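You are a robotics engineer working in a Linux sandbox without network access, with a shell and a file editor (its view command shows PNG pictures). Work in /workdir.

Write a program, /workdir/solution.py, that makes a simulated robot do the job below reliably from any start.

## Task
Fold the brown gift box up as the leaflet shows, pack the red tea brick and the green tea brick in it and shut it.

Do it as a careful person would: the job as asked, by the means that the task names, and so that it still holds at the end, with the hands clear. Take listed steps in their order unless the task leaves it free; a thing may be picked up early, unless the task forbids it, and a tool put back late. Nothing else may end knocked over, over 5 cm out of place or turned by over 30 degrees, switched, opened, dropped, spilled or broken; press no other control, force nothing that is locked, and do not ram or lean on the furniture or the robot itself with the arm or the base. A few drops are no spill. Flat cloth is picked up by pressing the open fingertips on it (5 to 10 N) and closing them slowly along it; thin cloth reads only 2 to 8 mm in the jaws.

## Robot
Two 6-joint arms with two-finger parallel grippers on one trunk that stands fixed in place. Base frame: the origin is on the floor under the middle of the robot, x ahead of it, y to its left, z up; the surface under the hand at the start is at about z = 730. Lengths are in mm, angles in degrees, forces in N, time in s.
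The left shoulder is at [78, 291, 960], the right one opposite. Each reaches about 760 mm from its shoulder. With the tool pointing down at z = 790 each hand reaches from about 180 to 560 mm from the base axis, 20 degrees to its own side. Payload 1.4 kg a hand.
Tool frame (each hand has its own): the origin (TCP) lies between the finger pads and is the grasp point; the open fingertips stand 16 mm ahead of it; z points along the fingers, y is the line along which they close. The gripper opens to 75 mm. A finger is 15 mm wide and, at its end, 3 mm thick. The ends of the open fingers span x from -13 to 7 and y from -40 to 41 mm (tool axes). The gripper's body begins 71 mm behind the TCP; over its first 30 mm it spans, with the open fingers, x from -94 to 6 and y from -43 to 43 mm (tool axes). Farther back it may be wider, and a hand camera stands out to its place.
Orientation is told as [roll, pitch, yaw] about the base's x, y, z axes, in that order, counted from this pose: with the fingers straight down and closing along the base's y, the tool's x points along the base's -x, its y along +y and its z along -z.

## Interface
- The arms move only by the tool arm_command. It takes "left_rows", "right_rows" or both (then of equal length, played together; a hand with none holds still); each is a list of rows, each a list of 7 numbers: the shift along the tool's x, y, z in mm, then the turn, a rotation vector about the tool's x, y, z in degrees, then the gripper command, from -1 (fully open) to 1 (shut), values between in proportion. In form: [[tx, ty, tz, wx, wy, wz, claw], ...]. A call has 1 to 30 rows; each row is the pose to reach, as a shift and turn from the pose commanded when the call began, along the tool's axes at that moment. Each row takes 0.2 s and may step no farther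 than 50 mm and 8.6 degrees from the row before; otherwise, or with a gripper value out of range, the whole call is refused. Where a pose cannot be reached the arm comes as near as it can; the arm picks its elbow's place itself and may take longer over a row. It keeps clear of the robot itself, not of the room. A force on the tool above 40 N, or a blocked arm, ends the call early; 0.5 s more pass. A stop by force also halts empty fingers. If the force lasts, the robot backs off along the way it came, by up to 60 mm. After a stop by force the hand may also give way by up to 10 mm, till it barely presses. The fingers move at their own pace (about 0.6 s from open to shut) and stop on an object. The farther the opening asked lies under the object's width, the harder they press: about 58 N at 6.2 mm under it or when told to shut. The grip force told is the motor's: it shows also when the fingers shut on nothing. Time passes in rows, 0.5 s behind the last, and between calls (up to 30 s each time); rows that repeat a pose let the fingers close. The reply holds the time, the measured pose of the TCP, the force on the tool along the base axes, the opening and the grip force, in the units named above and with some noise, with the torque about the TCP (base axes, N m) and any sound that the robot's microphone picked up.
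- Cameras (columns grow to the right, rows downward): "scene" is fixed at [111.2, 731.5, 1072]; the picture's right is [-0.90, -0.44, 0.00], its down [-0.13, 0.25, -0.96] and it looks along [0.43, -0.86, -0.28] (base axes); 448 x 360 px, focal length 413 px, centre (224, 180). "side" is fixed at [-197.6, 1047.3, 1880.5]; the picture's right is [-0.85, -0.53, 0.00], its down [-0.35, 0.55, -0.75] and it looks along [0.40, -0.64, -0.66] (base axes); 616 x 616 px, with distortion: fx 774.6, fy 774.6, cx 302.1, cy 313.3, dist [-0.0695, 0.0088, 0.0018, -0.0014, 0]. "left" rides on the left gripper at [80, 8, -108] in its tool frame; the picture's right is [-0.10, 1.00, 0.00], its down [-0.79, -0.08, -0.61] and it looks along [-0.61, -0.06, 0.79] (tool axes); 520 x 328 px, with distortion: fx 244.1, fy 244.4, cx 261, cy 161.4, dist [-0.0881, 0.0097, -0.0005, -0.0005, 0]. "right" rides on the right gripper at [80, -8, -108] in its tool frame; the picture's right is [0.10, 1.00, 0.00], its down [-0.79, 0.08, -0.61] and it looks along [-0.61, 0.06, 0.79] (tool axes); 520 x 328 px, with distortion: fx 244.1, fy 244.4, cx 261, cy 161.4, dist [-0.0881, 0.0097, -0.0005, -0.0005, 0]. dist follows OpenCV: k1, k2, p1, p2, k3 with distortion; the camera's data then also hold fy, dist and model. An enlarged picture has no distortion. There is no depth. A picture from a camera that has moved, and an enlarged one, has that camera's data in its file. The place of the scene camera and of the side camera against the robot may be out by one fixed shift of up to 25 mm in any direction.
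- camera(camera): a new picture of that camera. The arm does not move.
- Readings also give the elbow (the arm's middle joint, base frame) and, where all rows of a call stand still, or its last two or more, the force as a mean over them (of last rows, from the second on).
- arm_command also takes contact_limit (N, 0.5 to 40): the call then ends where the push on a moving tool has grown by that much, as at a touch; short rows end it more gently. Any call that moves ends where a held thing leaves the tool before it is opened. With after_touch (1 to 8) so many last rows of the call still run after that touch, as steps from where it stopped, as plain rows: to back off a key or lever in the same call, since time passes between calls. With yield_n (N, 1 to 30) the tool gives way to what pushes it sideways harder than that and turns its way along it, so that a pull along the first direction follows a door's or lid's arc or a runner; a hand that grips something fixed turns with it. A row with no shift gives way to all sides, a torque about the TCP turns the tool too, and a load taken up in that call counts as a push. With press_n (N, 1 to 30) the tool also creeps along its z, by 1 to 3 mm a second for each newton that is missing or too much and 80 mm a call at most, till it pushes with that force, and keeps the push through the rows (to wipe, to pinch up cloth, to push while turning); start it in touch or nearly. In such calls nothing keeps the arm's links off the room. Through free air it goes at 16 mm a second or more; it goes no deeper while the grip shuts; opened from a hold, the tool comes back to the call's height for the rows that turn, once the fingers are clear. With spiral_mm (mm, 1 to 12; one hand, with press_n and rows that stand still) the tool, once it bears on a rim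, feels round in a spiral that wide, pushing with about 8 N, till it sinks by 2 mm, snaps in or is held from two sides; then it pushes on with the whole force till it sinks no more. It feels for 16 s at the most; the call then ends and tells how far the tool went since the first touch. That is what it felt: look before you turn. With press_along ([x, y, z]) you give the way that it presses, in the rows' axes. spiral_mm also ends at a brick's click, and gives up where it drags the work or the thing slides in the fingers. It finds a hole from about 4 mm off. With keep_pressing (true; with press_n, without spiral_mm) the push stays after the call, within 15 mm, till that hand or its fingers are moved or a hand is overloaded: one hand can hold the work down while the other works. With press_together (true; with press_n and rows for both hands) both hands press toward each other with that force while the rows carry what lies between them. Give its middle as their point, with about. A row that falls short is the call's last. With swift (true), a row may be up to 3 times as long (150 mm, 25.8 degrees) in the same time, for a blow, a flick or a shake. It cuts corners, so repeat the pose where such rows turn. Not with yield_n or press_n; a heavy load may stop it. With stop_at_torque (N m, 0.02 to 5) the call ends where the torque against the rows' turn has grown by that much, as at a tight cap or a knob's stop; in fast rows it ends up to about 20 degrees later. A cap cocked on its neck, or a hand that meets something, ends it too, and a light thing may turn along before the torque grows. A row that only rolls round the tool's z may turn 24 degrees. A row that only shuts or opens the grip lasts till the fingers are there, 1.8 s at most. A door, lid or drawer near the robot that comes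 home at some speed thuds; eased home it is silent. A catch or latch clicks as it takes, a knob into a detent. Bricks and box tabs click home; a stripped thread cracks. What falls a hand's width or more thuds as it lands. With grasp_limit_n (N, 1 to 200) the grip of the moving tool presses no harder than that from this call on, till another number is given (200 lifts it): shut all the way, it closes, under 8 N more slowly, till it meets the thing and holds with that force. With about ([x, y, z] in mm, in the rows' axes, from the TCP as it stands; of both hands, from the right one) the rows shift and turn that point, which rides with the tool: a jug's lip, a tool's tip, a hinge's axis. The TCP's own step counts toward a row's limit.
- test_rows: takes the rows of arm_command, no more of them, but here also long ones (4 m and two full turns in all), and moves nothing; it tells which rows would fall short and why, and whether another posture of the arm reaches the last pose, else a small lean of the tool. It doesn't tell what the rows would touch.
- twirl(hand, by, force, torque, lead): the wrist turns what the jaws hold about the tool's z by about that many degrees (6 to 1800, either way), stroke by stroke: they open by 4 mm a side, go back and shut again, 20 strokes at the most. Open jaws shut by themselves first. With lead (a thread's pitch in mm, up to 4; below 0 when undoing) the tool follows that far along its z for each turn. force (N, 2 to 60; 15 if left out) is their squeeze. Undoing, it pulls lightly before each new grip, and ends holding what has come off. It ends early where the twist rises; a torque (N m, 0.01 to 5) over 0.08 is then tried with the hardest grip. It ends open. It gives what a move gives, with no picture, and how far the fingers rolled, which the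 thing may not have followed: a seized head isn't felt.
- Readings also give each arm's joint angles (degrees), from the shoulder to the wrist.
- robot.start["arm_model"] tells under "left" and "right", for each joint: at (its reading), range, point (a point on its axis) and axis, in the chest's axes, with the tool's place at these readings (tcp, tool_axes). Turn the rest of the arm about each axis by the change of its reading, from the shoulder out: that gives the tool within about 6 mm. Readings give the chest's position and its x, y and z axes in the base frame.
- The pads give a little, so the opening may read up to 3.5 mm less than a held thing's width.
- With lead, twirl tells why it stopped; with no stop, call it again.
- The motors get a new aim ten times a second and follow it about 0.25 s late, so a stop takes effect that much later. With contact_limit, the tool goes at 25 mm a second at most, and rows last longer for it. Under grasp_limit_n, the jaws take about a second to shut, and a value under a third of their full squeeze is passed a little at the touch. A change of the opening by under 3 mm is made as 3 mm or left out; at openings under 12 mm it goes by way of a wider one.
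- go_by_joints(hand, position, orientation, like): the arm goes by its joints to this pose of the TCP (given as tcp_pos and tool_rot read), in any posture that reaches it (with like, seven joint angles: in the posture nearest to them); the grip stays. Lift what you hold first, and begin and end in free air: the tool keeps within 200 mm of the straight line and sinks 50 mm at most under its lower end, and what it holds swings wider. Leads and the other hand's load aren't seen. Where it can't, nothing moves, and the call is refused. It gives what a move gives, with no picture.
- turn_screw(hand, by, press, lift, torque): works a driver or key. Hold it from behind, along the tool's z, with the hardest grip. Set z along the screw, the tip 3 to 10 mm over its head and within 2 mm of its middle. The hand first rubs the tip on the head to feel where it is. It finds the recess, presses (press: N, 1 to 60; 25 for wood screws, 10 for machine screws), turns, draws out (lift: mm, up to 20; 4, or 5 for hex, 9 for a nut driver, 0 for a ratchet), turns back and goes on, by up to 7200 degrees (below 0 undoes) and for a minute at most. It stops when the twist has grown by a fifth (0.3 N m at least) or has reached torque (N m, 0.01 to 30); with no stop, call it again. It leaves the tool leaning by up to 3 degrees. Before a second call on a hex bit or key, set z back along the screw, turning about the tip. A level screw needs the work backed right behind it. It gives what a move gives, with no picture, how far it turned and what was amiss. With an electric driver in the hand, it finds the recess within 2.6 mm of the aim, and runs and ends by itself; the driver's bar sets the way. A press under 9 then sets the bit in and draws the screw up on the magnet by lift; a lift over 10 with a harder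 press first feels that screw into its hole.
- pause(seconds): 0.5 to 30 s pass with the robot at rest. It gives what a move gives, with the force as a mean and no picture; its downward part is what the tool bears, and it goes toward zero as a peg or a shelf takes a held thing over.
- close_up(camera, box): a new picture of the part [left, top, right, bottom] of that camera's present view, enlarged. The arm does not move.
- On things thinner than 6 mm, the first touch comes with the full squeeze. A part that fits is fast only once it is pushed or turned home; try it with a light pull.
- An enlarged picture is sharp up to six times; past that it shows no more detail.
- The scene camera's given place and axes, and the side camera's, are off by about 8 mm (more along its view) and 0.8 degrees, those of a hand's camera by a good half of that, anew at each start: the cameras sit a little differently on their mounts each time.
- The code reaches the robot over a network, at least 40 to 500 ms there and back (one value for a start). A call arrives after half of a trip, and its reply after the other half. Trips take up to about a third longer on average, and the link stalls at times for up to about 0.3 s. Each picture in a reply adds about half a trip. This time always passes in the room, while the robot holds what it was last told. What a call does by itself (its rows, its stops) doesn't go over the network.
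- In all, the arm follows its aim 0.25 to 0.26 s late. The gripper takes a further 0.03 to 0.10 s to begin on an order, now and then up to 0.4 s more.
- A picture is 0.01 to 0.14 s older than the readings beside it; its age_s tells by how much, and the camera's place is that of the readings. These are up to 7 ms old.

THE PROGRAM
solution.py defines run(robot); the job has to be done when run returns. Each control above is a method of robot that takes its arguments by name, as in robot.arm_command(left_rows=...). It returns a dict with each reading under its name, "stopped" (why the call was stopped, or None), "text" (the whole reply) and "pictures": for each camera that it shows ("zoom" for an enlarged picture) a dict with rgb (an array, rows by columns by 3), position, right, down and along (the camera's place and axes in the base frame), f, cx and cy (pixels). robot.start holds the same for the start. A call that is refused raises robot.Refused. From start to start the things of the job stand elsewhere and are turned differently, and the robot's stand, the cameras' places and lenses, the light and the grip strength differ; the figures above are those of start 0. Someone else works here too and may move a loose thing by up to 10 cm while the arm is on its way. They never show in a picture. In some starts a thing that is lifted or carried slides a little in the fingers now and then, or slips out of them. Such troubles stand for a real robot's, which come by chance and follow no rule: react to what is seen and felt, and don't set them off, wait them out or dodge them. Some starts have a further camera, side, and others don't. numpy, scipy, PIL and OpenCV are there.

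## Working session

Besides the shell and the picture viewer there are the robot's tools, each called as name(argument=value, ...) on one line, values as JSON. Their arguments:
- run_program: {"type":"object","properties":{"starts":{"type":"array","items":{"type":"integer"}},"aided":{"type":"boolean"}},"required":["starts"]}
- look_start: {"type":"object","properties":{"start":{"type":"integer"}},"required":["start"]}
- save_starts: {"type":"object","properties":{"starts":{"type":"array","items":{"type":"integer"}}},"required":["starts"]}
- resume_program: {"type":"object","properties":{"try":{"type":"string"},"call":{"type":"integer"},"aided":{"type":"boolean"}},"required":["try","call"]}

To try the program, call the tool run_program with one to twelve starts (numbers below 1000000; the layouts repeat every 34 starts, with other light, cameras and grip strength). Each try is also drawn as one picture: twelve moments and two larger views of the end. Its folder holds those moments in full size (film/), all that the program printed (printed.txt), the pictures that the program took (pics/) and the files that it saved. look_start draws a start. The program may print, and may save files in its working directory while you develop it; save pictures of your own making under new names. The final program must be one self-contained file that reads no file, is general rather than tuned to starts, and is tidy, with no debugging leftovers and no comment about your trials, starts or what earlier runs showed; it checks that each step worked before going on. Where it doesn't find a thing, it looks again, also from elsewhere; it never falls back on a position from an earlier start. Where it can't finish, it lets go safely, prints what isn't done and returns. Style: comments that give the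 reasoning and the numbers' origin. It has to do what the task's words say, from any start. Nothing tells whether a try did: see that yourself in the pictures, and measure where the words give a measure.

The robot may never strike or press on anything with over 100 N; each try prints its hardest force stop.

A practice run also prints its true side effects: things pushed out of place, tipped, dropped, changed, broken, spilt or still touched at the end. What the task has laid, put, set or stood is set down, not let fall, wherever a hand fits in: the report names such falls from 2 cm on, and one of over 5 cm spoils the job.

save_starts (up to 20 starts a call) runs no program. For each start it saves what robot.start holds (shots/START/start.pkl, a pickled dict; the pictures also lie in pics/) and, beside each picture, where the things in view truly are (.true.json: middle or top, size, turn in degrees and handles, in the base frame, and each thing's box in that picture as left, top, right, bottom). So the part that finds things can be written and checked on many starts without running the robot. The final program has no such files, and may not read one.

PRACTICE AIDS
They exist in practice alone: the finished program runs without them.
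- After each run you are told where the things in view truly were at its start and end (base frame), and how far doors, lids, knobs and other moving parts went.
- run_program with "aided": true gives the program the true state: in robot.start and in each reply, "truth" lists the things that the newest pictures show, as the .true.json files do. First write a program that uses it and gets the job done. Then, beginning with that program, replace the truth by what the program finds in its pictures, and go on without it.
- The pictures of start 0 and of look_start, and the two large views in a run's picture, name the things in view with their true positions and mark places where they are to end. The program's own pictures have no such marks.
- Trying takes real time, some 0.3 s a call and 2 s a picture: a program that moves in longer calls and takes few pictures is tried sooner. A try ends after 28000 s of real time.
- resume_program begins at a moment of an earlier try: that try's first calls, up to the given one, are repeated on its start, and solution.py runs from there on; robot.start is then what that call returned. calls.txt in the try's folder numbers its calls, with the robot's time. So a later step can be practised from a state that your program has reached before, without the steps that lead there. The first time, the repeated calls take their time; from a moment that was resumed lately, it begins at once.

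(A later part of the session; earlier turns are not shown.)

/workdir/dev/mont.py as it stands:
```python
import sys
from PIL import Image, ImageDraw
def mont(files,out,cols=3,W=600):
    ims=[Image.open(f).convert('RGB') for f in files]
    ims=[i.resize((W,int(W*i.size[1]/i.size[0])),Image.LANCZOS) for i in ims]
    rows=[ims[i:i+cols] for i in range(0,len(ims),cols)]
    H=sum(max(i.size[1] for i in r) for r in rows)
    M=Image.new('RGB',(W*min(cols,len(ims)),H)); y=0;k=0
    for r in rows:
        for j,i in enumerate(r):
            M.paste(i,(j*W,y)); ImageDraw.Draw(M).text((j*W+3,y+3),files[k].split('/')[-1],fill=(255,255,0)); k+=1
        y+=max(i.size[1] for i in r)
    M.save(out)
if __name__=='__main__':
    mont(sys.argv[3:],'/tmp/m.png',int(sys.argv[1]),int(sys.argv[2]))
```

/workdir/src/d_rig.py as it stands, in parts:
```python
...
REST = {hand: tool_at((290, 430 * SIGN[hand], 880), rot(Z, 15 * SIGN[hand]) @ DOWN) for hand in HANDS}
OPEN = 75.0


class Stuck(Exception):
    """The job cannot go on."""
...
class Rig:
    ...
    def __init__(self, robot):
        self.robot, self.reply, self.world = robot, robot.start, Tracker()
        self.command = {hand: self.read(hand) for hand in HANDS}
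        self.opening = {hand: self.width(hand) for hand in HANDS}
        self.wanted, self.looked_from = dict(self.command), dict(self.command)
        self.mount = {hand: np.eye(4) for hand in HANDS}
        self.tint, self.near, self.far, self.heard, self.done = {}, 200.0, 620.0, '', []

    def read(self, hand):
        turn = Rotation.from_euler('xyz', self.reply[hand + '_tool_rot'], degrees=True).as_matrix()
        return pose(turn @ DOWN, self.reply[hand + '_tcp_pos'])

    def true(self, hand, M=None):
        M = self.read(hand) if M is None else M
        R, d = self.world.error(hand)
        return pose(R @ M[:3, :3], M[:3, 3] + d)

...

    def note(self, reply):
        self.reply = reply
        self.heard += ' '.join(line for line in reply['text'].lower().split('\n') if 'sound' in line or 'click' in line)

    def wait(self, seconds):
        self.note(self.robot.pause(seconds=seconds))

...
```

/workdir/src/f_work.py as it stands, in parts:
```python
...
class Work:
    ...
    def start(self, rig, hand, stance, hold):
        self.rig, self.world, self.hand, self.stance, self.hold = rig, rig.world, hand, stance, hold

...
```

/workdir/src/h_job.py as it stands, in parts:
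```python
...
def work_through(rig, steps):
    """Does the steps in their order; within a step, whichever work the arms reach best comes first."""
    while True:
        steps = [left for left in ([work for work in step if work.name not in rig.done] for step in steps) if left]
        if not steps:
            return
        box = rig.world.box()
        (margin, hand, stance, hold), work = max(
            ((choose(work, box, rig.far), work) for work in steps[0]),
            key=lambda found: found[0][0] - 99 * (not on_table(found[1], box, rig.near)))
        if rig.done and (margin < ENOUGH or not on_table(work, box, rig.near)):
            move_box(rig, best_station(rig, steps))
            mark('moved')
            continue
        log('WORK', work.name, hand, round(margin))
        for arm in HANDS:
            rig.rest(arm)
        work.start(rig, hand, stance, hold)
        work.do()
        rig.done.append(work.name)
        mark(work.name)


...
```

View /workdir/start0/pics/000_side.png

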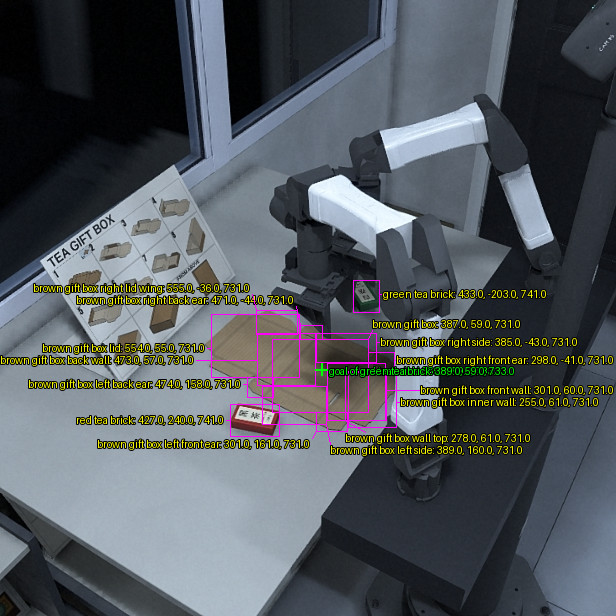

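```bash
cd /workdir; python3 - <<'E'
import re
p='src/d_rig.py'; s=open(p).read()
s=s.replace("""    def note(self, reply):
        self.reply = reply
""","""    def note(self, reply):
        self.reply = reply
        if reply['time'] > self.deadline:
            self.deadline = np.inf  # what follows is only the letting go
            raise Stuck('the job has taken far too long')
""")
s=s.replace("""        self.tint, self.near, self.far, self.heard, self.done = {}, 200.0, 620.0, '', []
""","""        self.tint, self.near, self.far, self.heard, self.done = {}, 200.0, 620.0, '', []
        self.deadline = robot.start['time'] + PATIENCE
""")
s=s.replace("OPEN = 75.0\n","OPEN = 75.0\nPATIENCE = 1500  # s; about twice what the job takes\n")
open(p,'w').write(s)
p='src/h_job.py'; s=open(p).read()
s=s.replace("    while True:\n        steps","    for _ in range(24):\n        steps")
open(p,'w').write(s)
E
python3 - <<'E'
import json
d=json.load(open('/workdir/start0/pics/000_side.true.json')) if __import__('os').path.exists('/workdir/start0/pics/000_side.true.json') else json.load(open('/workdir/shots/0/pics/000_side.true.json'))
for t in d['things']: print(json.dumps(t)[:420])
E
cat runs/029_start0/printed.txt | tail -40 | cut -c1-300
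```

```text
{"name": "brown gift box", "centre": [387.0, 59.0, 731.0], "size": [163.0, 133.0, 3.0], "yaw": -91.0, "tilt": 0, "foot_top_z": [730.0, 733.0], "box": [272, 339, 368, 412]}
{"name": "red tea brick", "centre": [427.0, 240.0, 741.0], "size": [48.0, 85.0, 22.0], "yaw": -72.0, "tilt": 0, "foot_top_z": [730.0, 752.0], "box": [230, 404, 279, 436]}
{"name": "brown gift box inside", "top": [389.0, 59.0, 733.0], "size": [136.0, 96.0], "yaw": -91.0}
{"name": "green tea brick", "centre": [433.0, -203.0, 741.0], "size": [48.0, 85.0, 22.0], "yaw": 52.0, "tilt": 0, "foot_top_z": [730.0, 752.0], "box": [353, 280, 379, 312]}
{"name": "brown gift box right front ear", "centre": [298.0, -41.0, 731.0], "handles": [[280.0, -36.0, 731.0]], "moves": "turns", "axis": [0.02, 1.0, 0.0], "pivot": [322.0, -42.0, 731.0], "now": -0.0, "shut_open": [90.0, 0.0], "box": [368, 352, 394, 371]}
{"name": "brown gift box right side", "centre": [385.0, -43.0, 731.0], "moves": "turns", "axis": [-1.0, 0.02, 0.0], "pivot": [385.0, -23.0, 731.0], "now": 0.0, "shut_open": [90.0, 0.0], "box": [316, 333, 376, 362]}
{"name": "brown gift box front wall", "centre": [301.0, 60.0, 731.0], "moves": "turns", "axis": [0.02, 1.0, 0.0], "pivot": [320.0, 60.0, 731.0], "now": -0.0, "shut_open": [90.0, 0.0], "box": [327, 363, 385, 420]}
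{"name": "brown gift box wall top", "centre": [278.0, 61.0, 731.0], "moves": "turns", "axis": [0.02, 1.0, 0.0], "pivot": [281.0, 61.0, 731.0], "now": -0.0, "shut_open": [90.0, 0.0], "box": [345, 371, 386, 420]}
{"name": "brown gift box right back ear", "centre": [471.0, -44.0, 731.0], "handles": [[487.0, -40.0, 731.0]], "moves": "turns", "axis": [-0.02, -1.0, 0.0], "pivot": [448.0, -44.0, 731.0], "now": 0.0, "shut_open": [90.0, 0.0], "box": [300, 325, 322, 339]}
{"name": "brown gift box inner wall", "centre": [255.0, 61.0, 731.0], "handles": [[244.0, 61.0, 731.0]], "moves": "turns", "axis": [0.02, 1.0, 0.0], "pivot": [275.0, 61.0, 731.0], "now": 0.0, "shut_open": [90.0, 0.0], "box": [348, 372, 396, 427]}
{"name": "brown gift box left front ear", "centre": [301.0, 161.0, 731.0], "handles": [[283.0, 153.0, 731.0]], "moves": "turns", "axis": [0.02, 1.0, 0.0], "pivot": [326.0, 162.0, 731.0], "now": -0.0, "shut_open": [90.0, 0.0], "box": [316, 412, 347, 431]}
{"name": "brown gift box back wall", "centre": [473.0, 57.0, 731.0], "moves": "turns", "axis": [-0.02, -1.0, 0.0], "pivot": [454.0, 57.0, 731.0], "now": -0.0, "shut_open": [90.0, 0.0], "box": [257, 333, 315, 385]}
{"name": "brown gift box left side", "centre": [389.0, 160.0, 731.0], "moves": "turns", "axis": [1.0, -0.02, 0.0], "pivot": [389.0, 140.0, 731.0], "now": 0.0, "shut_open": [90.0, 0.0], "box": [262, 386, 326, 424]}
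{"name": "brown gift box right lid wing", "centre": [555.0, -36.0, 731.0], "handles": [[563.0, -45.0, 731.0]], "moves": "turns", "axis": [-1.0, 0.02, 0.0], "pivot": [553.0, -22.0, 731.0], "now": 0.0, "shut_open": [90.0, 0.0], "box": [256, 310, 297, 334]}
{"name": "brown gift box lid", "centre": [554.0, 55.0, 731.0], "moves": "turns", "axis": [-0.02, -1.0, 0.0], "pivot": [493.0, 57.0, 731.0], "now": 0.0, "shut_open": [90.0, 0.0], "box": [211, 314, 299, 377]}
{"name": "brown gift box left back ear", "centre": [474.0, 158.0, 731.0], "handles": [[490.0, 149.0, 731.0]], "moves": "turns", "axis": [-0.02, -1.0, 0.0], "pivot": [452.0, 159.0, 731.0], "now": 0.0, "shut_open": [90.0, 0.0], "box": [247, 377, 273, 397]}
```

```bash
cd /workdir; ls runs/001*/pics runs/002*/pics 2>/dev/null | grep -i -e zoom -e '^runs' | grep -v json | head -20; python3 - <<'E'
import json,glob
seen=set()
for f in sorted(glob.glob('/workdir/shots/[0-5]/pics/*.true.json')):
    d=json.load(open(f))
    for k in d:
        if k!='things' and k not in seen: print(k, str(d[k])[:300]); seen.add(k)
    for t in d['things']:
        if t['name'] not in seen and ('lid' in t['name'] or 'goal' in json.dumps(t) or 'box' not in t['name']): print(json.dumps(t)[:400]); seen.add(t['name'])
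E
```

```text
time_s 0.0
{"name": "red tea brick", "centre": [427.0, 240.0, 741.0], "size": [48.0, 85.0, 22.0], "yaw": -72.0, "tilt": 0, "foot_top_z": [730.0, 752.0], "box": [280, 100, 320, 153]}
{"name": "green tea brick", "centre": [433.0, -203.0, 741.0], "size": [48.0, 85.0, 22.0], "yaw": 52.0, "tilt": 0, "foot_top_z": [730.0, 752.0], "box": [49, 118, 85, 166]}
{"name": "brown gift box right lid wing", "centre": [555.0, -36.0, 731.0], "handles": [[563.0, -45.0, 731.0]], "moves": "turns", "axis": [-1.0, 0.02, 0.0], "pivot": [553.0, -22.0, 731.0], "now": 0.0, "shut_open": [90.0, 0.0]}
{"name": "brown gift box lid", "centre": [554.0, 55.0, 731.0], "moves": "turns", "axis": [-0.02, -1.0, 0.0], "pivot": [493.0, 57.0, 731.0], "now": 0.0, "shut_open": [90.0, 0.0], "box": [193, 158, 248, 204]}
{"name": "brown gift box left lid wing", "centre": [576.0, 128.0, 731.0], "handles": [[582.0, 139.0, 731.0]], "moves": "turns", "axis": [0.96, 0.27, 0.0], "pivot": [578.0, 114.0, 731.0], "now": 0.0, "shut_open": [90.0, 0.0], "box": [249, 158, 279, 194]}
```

```bash
cd /workdir; find runs -name '*zoom*.png' | head -20; ls runs | head -60 | tr '\n' ' '; du -sh runs; df -h /workdir | tail -1
```

```text
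runs/022_start8/pics/004_zoom.png
runs/022_start8/pics/003_zoom.png
runs/015_start26/pics/023_zoom.png
runs/015_start26/pics/056_zoom.png
runs/015_start26/pics/046_zoom.png
runs/015_start26/pics/013_zoom.png
runs/015_start26/pics/034_zoom.png
runs/015_start26/pics/002_zoom.png
runs/023_start0/pics/004_zoom.png
runs/023_start0/pics/003_zoom.png
runs/013_start26/pics/080_zoom.png
runs/013_start26/pics/090_zoom.png
runs/013_start26/pics/067_zoom.png
runs/013_start26/pics/051_zoom.png
runs/013_start26/pics/040_zoom.png
runs/013_start26/pics/029_zoom.png
runs/013_start26/pics/046_zoom.png
runs/013_start26/pics/017_zoom.png
runs/013_start26/pics/002_zoom.png
runs/013_start26/pics/085_zoom.png
003_start0 004_start0 005_start0 006_start0 007_start0 008_start0 008_start21 008_start3 009_start0 010_start0 011_start26 012_start26 013_start26 014_start26 015_start26 016_start21 017_start21 018_start21 019_start21 020_start5 020_start6 020_start8 021_start18 021_start6 021_start8 022_start14 022_start6 022_start8 023_start0 023_start5 024_start5 025_start5 026_start5 027_start0 027_start5 028_start0 028_start5 029_start0 029_start5 443M	runs
/dev/vda        252G  2.0G   80G   3% /
```

```bash
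cd /workdir; ls runs/003_start0/pics runs/004_start0/pics | grep png | tr '\n' ' '; python3 dev/mont.py 3 520 runs/029_start0/pics/2{37,39,41,44,47,50}_left.png
```

```text
000_left.png 000_right.png 000_scene.png 000_side.png 001_zoom.png 002_zoom.png 003_zoom.png 004_zoom.png 005_zoom.png 006_zoom.png 007_zoom.png 000_left.png 000_right.png 000_scene.png 000_side.png 004_left.png 005_right.png 006_scene.png 007_side.png 008_zoom.png 009_zoom.png 013_zoom.png 014_zoom.png Traceback (most recent call last):
  File "/workdir/dev/mont.py", line 15, in <module>
    mont(sys.argv[3:],'/tmp/m.png',int(sys.argv[1]),int(sys.argv[2]))
    ~~~~^^^^^^^^^^^^^^^^^^^^^^^^^^^^^^^^^^^^^^^^^^^^^^^^^^^^^^^^^^^^^
  File "/workdir/dev/mont.py", line 4, in mont
    ims=[Image.open(f).convert('RGB') for f in files]
         ~~~~~~~~~~^^^
    fp = builtins.open(filename, "rb")
FileNotFoundError: [Errno 2] No such file or directory: 'runs/029_start0/pics/237_left.png'
```

View /tmp/m.png

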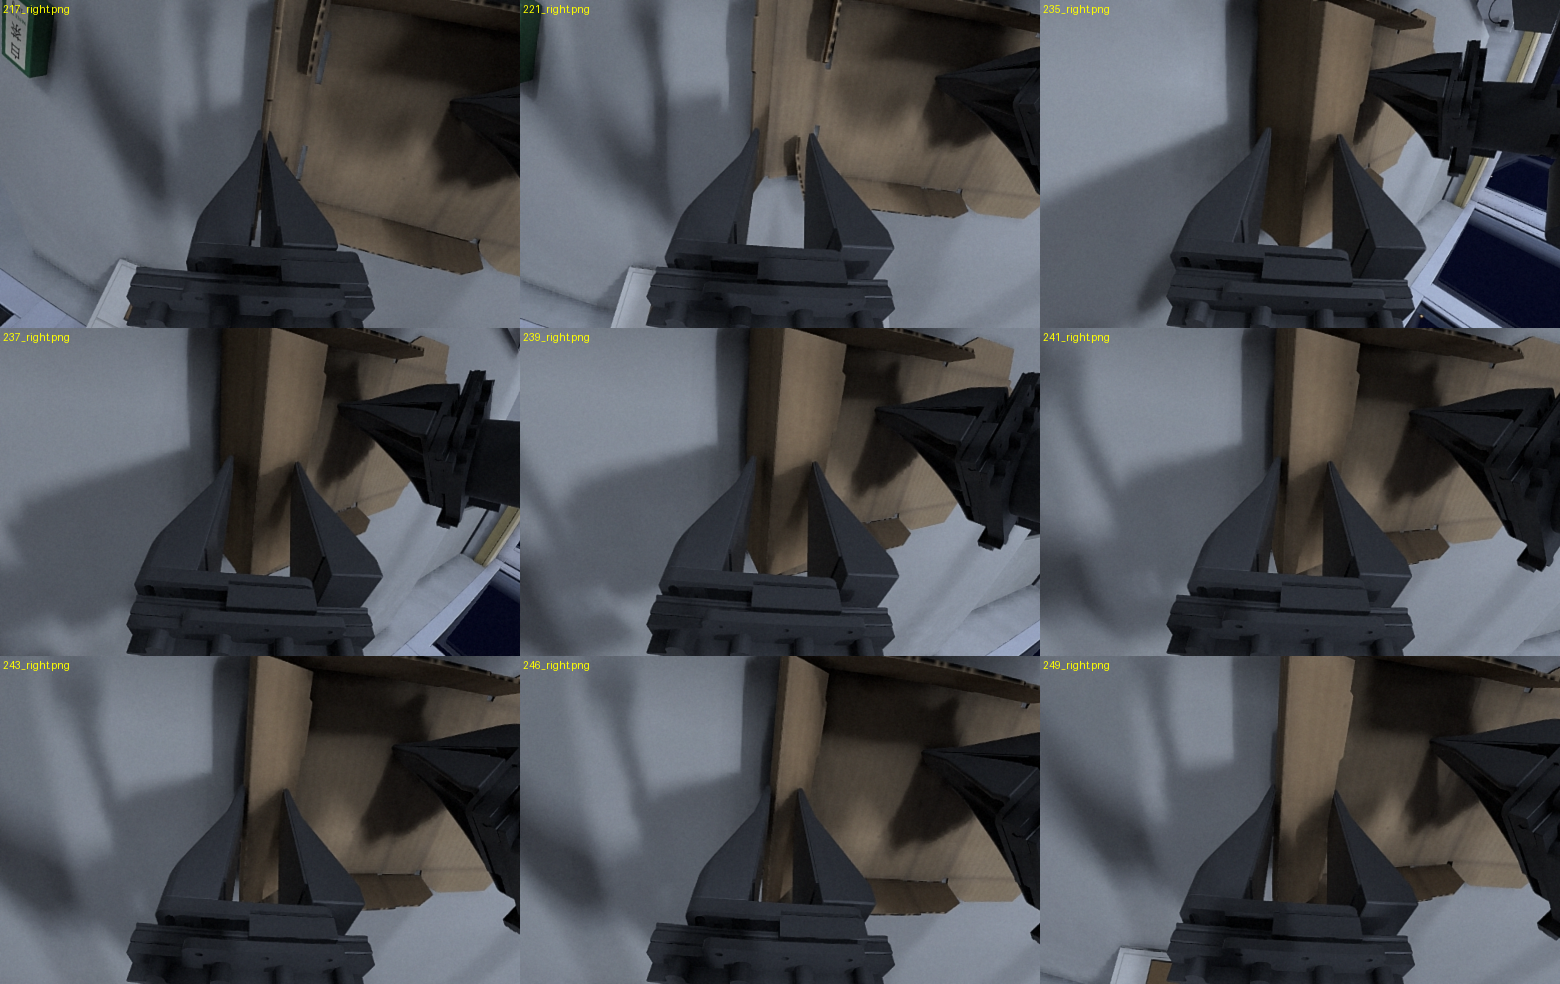

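```bash
cd /workdir; ls runs/029_start0/pics | grep png | tr '\n' ' ' | tail -c 500; python3 dev/mont.py 2 780 runs/004_start0/pics/008_zoom.png runs/004_start0/pics/009_zoom.png runs/004_start0/pics/013_zoom.png runs/004_start0/pics/014_zoom.png
```

```text
g 084_left.png 087_left.png 089_left.png 100_left.png 102_left.png 110_left.png 114_left.png 126_left.png 142_left.png 144_left.png 158_left.png 160_left.png 162_left.png 173_left.png 176_left.png 178_left.png 188_left.png 191_right.png 197_left.png 201_left.png 210_left.png 217_left.png 220_right.png 227_left.png 231_left.png 241_left.png 254_right.png 260_left.png 266_left.png 272_right.png 277_left.png 281_left.png 283_left.png 285_left.png 288_left.png 291_left.png 294_left.png 297_left.png 
```

View /tmp/m.png

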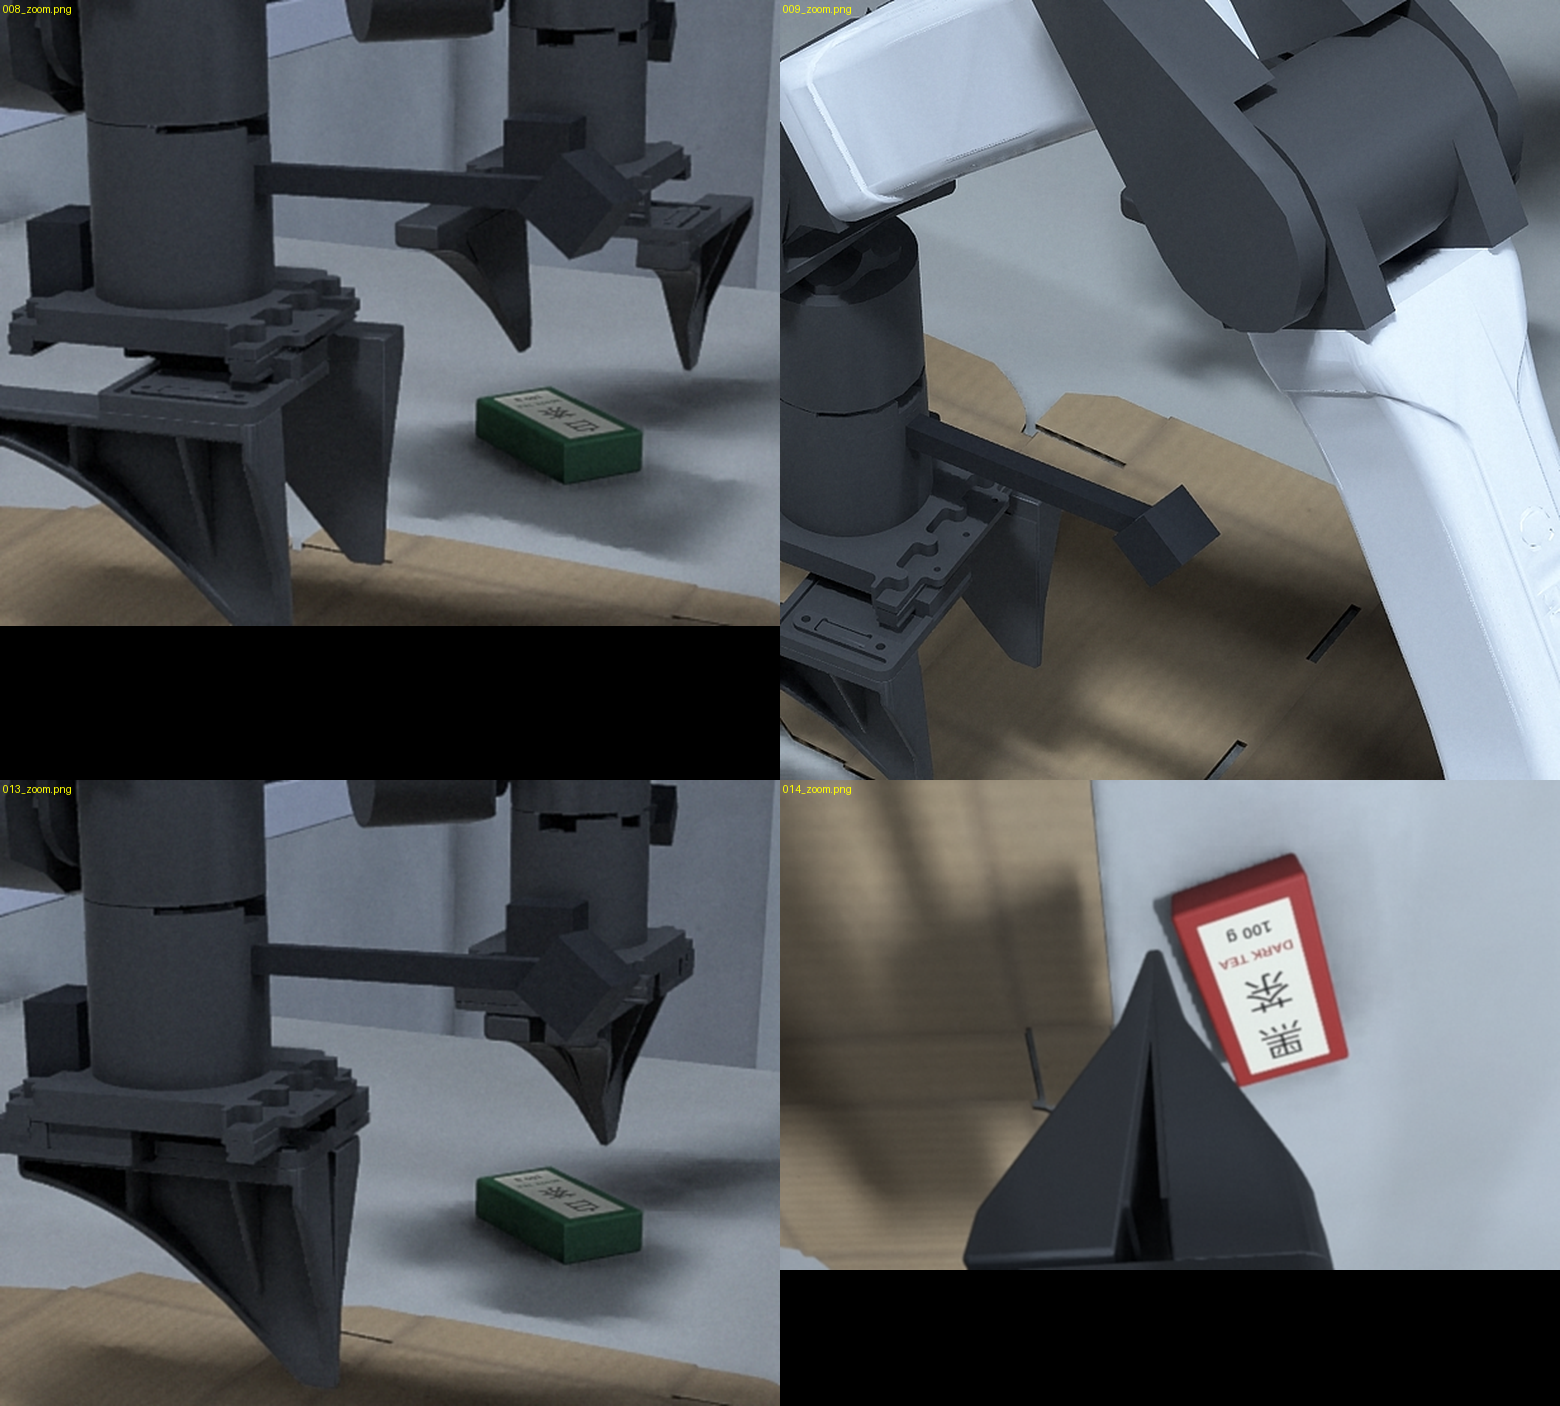

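```bash
cd /workdir; python3 dev/mont.py 3 520 runs/029_start0/pics/2{81,83,85,88,91,94}_left.png
```

```text
(no output)
```

View /tmp/m.png

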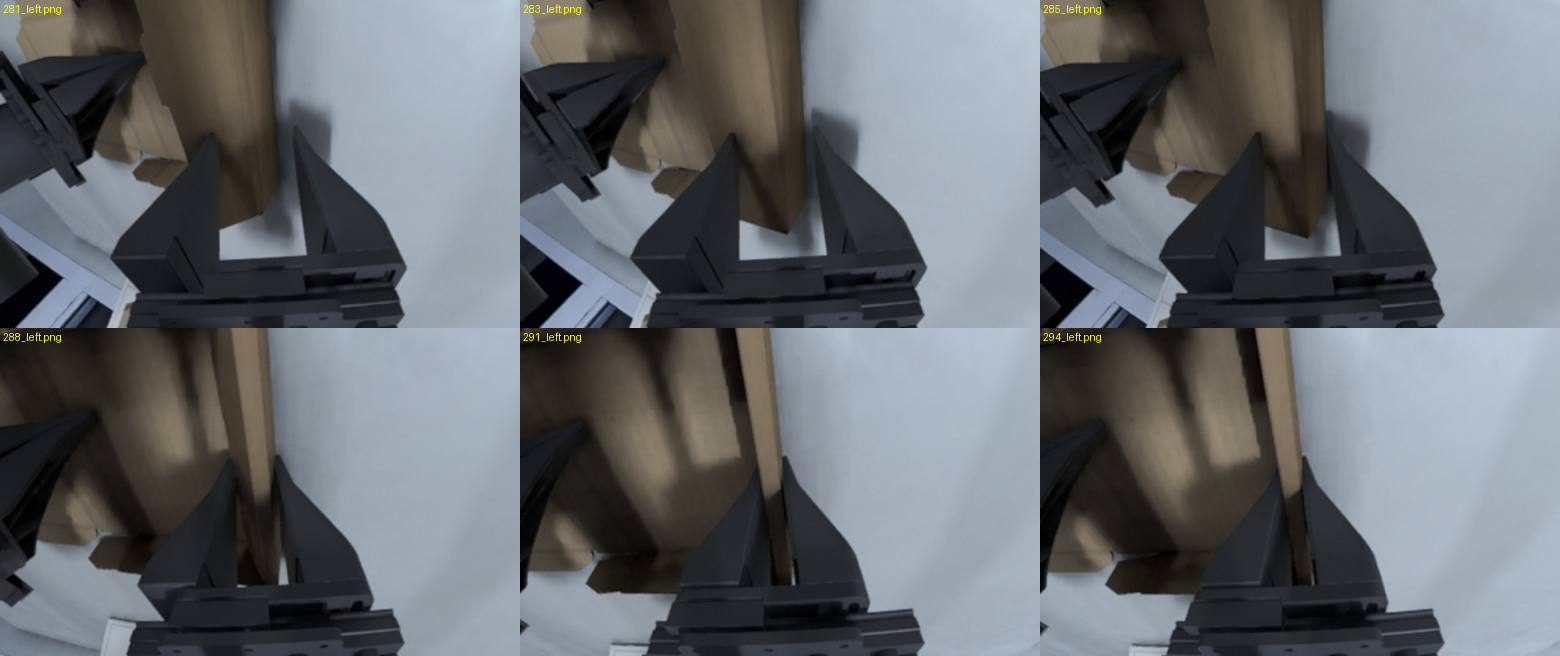

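```bash
cd /workdir; sed -n '/    def pinch/,/    def lower_pad/p' runs/023_start5/solution.py | head -50; grep -h -e 'pinch top' -e '^pinched' -e '^rolled c' runs/02[3-9]_*/log.txt | head -40 | cut -c1-130; grep -n 'text' runs/029_start0/calls.txt | head -3; head -5 runs/029_start0/calls.txt | cut -c1-200
```

```text
    def pinch(self):
        """Clamps the panel between its crease and its cut edge and rolls the hand about the crease.

        Both fingertips must bear at first: the inner on the card, the outer on the table, 2.8 mm lower.
        Returns whether the panel stayed between them.
        """
        rig, crease, length, inside, press, level = self.rig, self.stance.crease, self.length, 6, 26, -2
        span = inside + length

        def at(roll, width, force, above=0, y=inside):
            return self.placed(crease.tool(y, floor + above, roll, width / 2), -force * Z)

        rig.travel(self.hand, self.placed(crease.tool(inside, 45, level, span / 2 + 3)), span + 6)
        floor = self.land(inside + 2, level, span + 6)
        self.go(at(level, span + 6, 0.6 * press, y=inside + 2), (at(level, span, press), span), step=2.5)
        clamped = at(level, span, press)
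        rolled = [at(roll, np.interp(roll, (10, 25), (span - 2, length - 4.7)), press) for roll in range(6, 25, 6)]
        self.go((clamped, 0), clamped, clamped, *rolled, turn=2.1, hold=0, grasp_limit_n=12)
        held = rig.width(self.hand) > length - 9
        st('rolled', f1(crease.where(self.tool(), rig.width(self.hand) / 2)))
        if held:
            self.go(*[at(roll, length - 4.7, press) for roll in np.linspace(30, self.PINCH, 3)], turn=2.1, hold=8)
            held = rig.width(self.hand) > length - 9
            st('pinch top', f1(crease.where(self.tool(), rig.width(self.hand) / 2)))
            self.go((at(self.PINCH, span + 4, press / 2), span + 4), hold=2, grasp_limit_n=200)
        self.go((at(10, span + 12, 0, 6), span + 12), at(0, span + 12, 0, 35), grasp_limit_n=200)
        self.world.expect(self.name, 20 if held else 5, 4)
        self.world.loosen(Tracker.BOX, 2, 0.5)
        st('pinched', held)
        return held

    def lower_pad(self, point, width, roll=BITE - 90):
rolled c32 t69 l:F[2 -0 25] w44.7 g8 B[387 59]-1 LS=33 [9.5 2.0]
pinch top c33 t73 l:F[2 -2 20] w34.6 g10 B[387 58]-1 LS=46 [0.5 2.8]
pinched c35 t78 l:F[2 -1 -1] w57.1 g0 B[387 58]-1 LS=20 True
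rolled c78 t181 l:F[1 0 24] w43.9 g9 B[421 120]-60 RS=33 [9.0 0.9]
pinch top c79 t186 l:F[1 -2 16] w34.9 g15 B[422 121]-60 RS=47 [1.9 -0.4]
pinched c81 t190 l:F[3 1 -1] w57.4 g0 B[422 121]-60 RS=21 True
rolled c144 t366 l:F[-1 1 24] w40.5 g10 B[432 122]-59 WT=15 IW=16 [4.8 2.4]
pinch top c145 t370 l:F[0 0 19] w37.4 g9 B[432 122]-59 RS=79 WT=8 IW=44 [3.8 1.8]
pinched c147 t374 l:F[1 1 -1] w55.8 g0 B[429 124]-58 WT=1 IW=19 True
rolled c196 t473 l:F[-1 1 -1] w30.0 g0 r:F[0 1 -1] w0.0 g44 B[436 118]-60
rolled c33 t61 r:F[1 -1 25] w45.6 g9 B[352 -47]-4 RS=34 [9.1 0.6]
pinch top c34 t65 r:F[-1 1 12] w0.0 g0 B[352 -46]-4 RS=18 [-0.9 1.5]
pinched c36 t68 r:F[1 1 -0] w57.5 g0 B[352 -46]-4 False
rolled c70 t141 l:F[1 -1 28] w45.2 g8 B[352 -45]-5 LS=36 [8.3 4.4]
pinch top c71 t145 l:F[1 -2 22] w35.0 g10 B[352 -45]-5 LS=48 [1.6 7.5]
pinched c73 t149 l:F[2 -2 -1] w57.5 g0 B[352 -44]-5 LS=20 True
rolled c136 t302 r:F[0 2 24] w41.1 g10 B[370 -48]-8 WT=17 IW=15 [8.1 4.1]
pinch top c137 t306 r:F[-1 -3 23] w33.7 g8 B[371 -47]-7 WT=25 IW=26 LS=78 [3.3 6.9]
pinched c139 t309 r:F[1 0 -1] w55.8 g0 B[368 -51]-7 FW=-1 WT=7 IW=8 LS=71 True
rolled c198 t408 l:F[-0 0 -2] w29.9 g0 r:F[-0 -0 -1] w0.0 g40 B[413 -44]-60
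rolled c158 t346 r:F[-0 -0 25] w43.5 g8 B[371 -55]100 RFE=84 RS=76 WT=17 IW=14 [10.0 1.6]
pinch top c159 t348 r:F[1 -0 1] w3.7 g0 B[374 -57]99 RFE=77 RS=82 WT=3 IW=-1 [-1.4 6.2]
pinched c161 t352 r:F[1 -1 -1] w55.8 g0 B[381 -51]98 RFE=74 RS=80 False
rolled c211 t432 l:F[1 0 -1] w0.0 g38 r:F[0 -1 -1] w29.9 g0 B[381 -52]98 RFE=74 RS=76 FW=19 WT=92 IW=1 LFE=88 LS=79
rolled c158 t344 r:F[-1 0 24] w40.1 g12 B[371 -55]100 RFE=74 RS=74 WT=6 RBE=-1 IW=10 LFE=88 LS=80 [5.9 3.2]
pinch top c159 t349 r:F[1 5 13] w0.0 g0 B[378 -55]99 RFE=78 RS=84 WT=-1 IW=5 [-2.7 3.4]
pinched c161 t352 r:F[0 -2 -2] w52.7 g0 B[380 -54]98 RFE=74 RS=80 False
rolled c209 t430 l:F[-0 0 -1] w0.0 g39 r:F[-1 -1 -0] w29.6 g0 B[380 -54]99 RFE=98 RS=64 FW=61 WT=85 IW=0 LFE=99 LS=65
rolled c158 t345 r:F[-2 -1 25] w40.8 g12 B[371 -55]100 RFE=74 RS=74 WT=6 RBE=-1 IW=9 LFE=88 LS=80 [5.9 2.8]
pinch top c159 t349 r:F[-1 0 22] w33.7 g10 B[372 -55]100 RFE=79 RS=79 WT=6 IW=28 [0.2 2.9]
pinched c161 t352 r:F[-0 -2 -1] w52.0 g0 B[372 -54]100 RFE=74 RS=80 WT=-1 IW=9 True
rolled c208 t439 l:F[0 1 -1] w0.0 g32 r:F[0 -1 -1] w29.2 g9 B[378 -68]98 tilt5 RS=87 FW=87 WT=9 IW=126 BW=-1 LS=87 LID=-1 LLW=1
rolled c32 t68 l:F[1 3 26] w48.1 g12 B[387 60]-1 LS=18 [9.8 1.7]
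pinch top c33 t72 l:F[1 -3 26] w44.9 g7 B[387 60]-1 LS=44 [9.1 1.4]
pinched c35 t76 l:F[2 -2 -1] w59.2 g0 B[387 61]-1 LS=19 True
rolled c70 t166 r:F[3 -1 24] w46.9 g14 B[382 56]-1 RS=18 [7.3 1.1]
pinch top c71 t170 r:F[1 1 16] w0.0 g32 B[381 51]0 RS=14 [-2.4 2.2]
pinched c73 t174 r:F[1 1 -0] w59.2 g0 B[381 51]0 False
rolled c161 t401 l:F[-1 2 26] w42.0 g11 B[405 92]-89 WT=8 IW=8 [6.8 1.0]
pinch top c162 t406 l:F[3 1 26] w38.9 g12 B[405 92]-89 FW=-0 WT=15 IW=21 LFE=81 [5.2 1.4]
1 1.6 s arm_command
2 3.7 s arm_command
3 4.1 s close_up
4 4.8 s close_up
5 5.4 s camera
```

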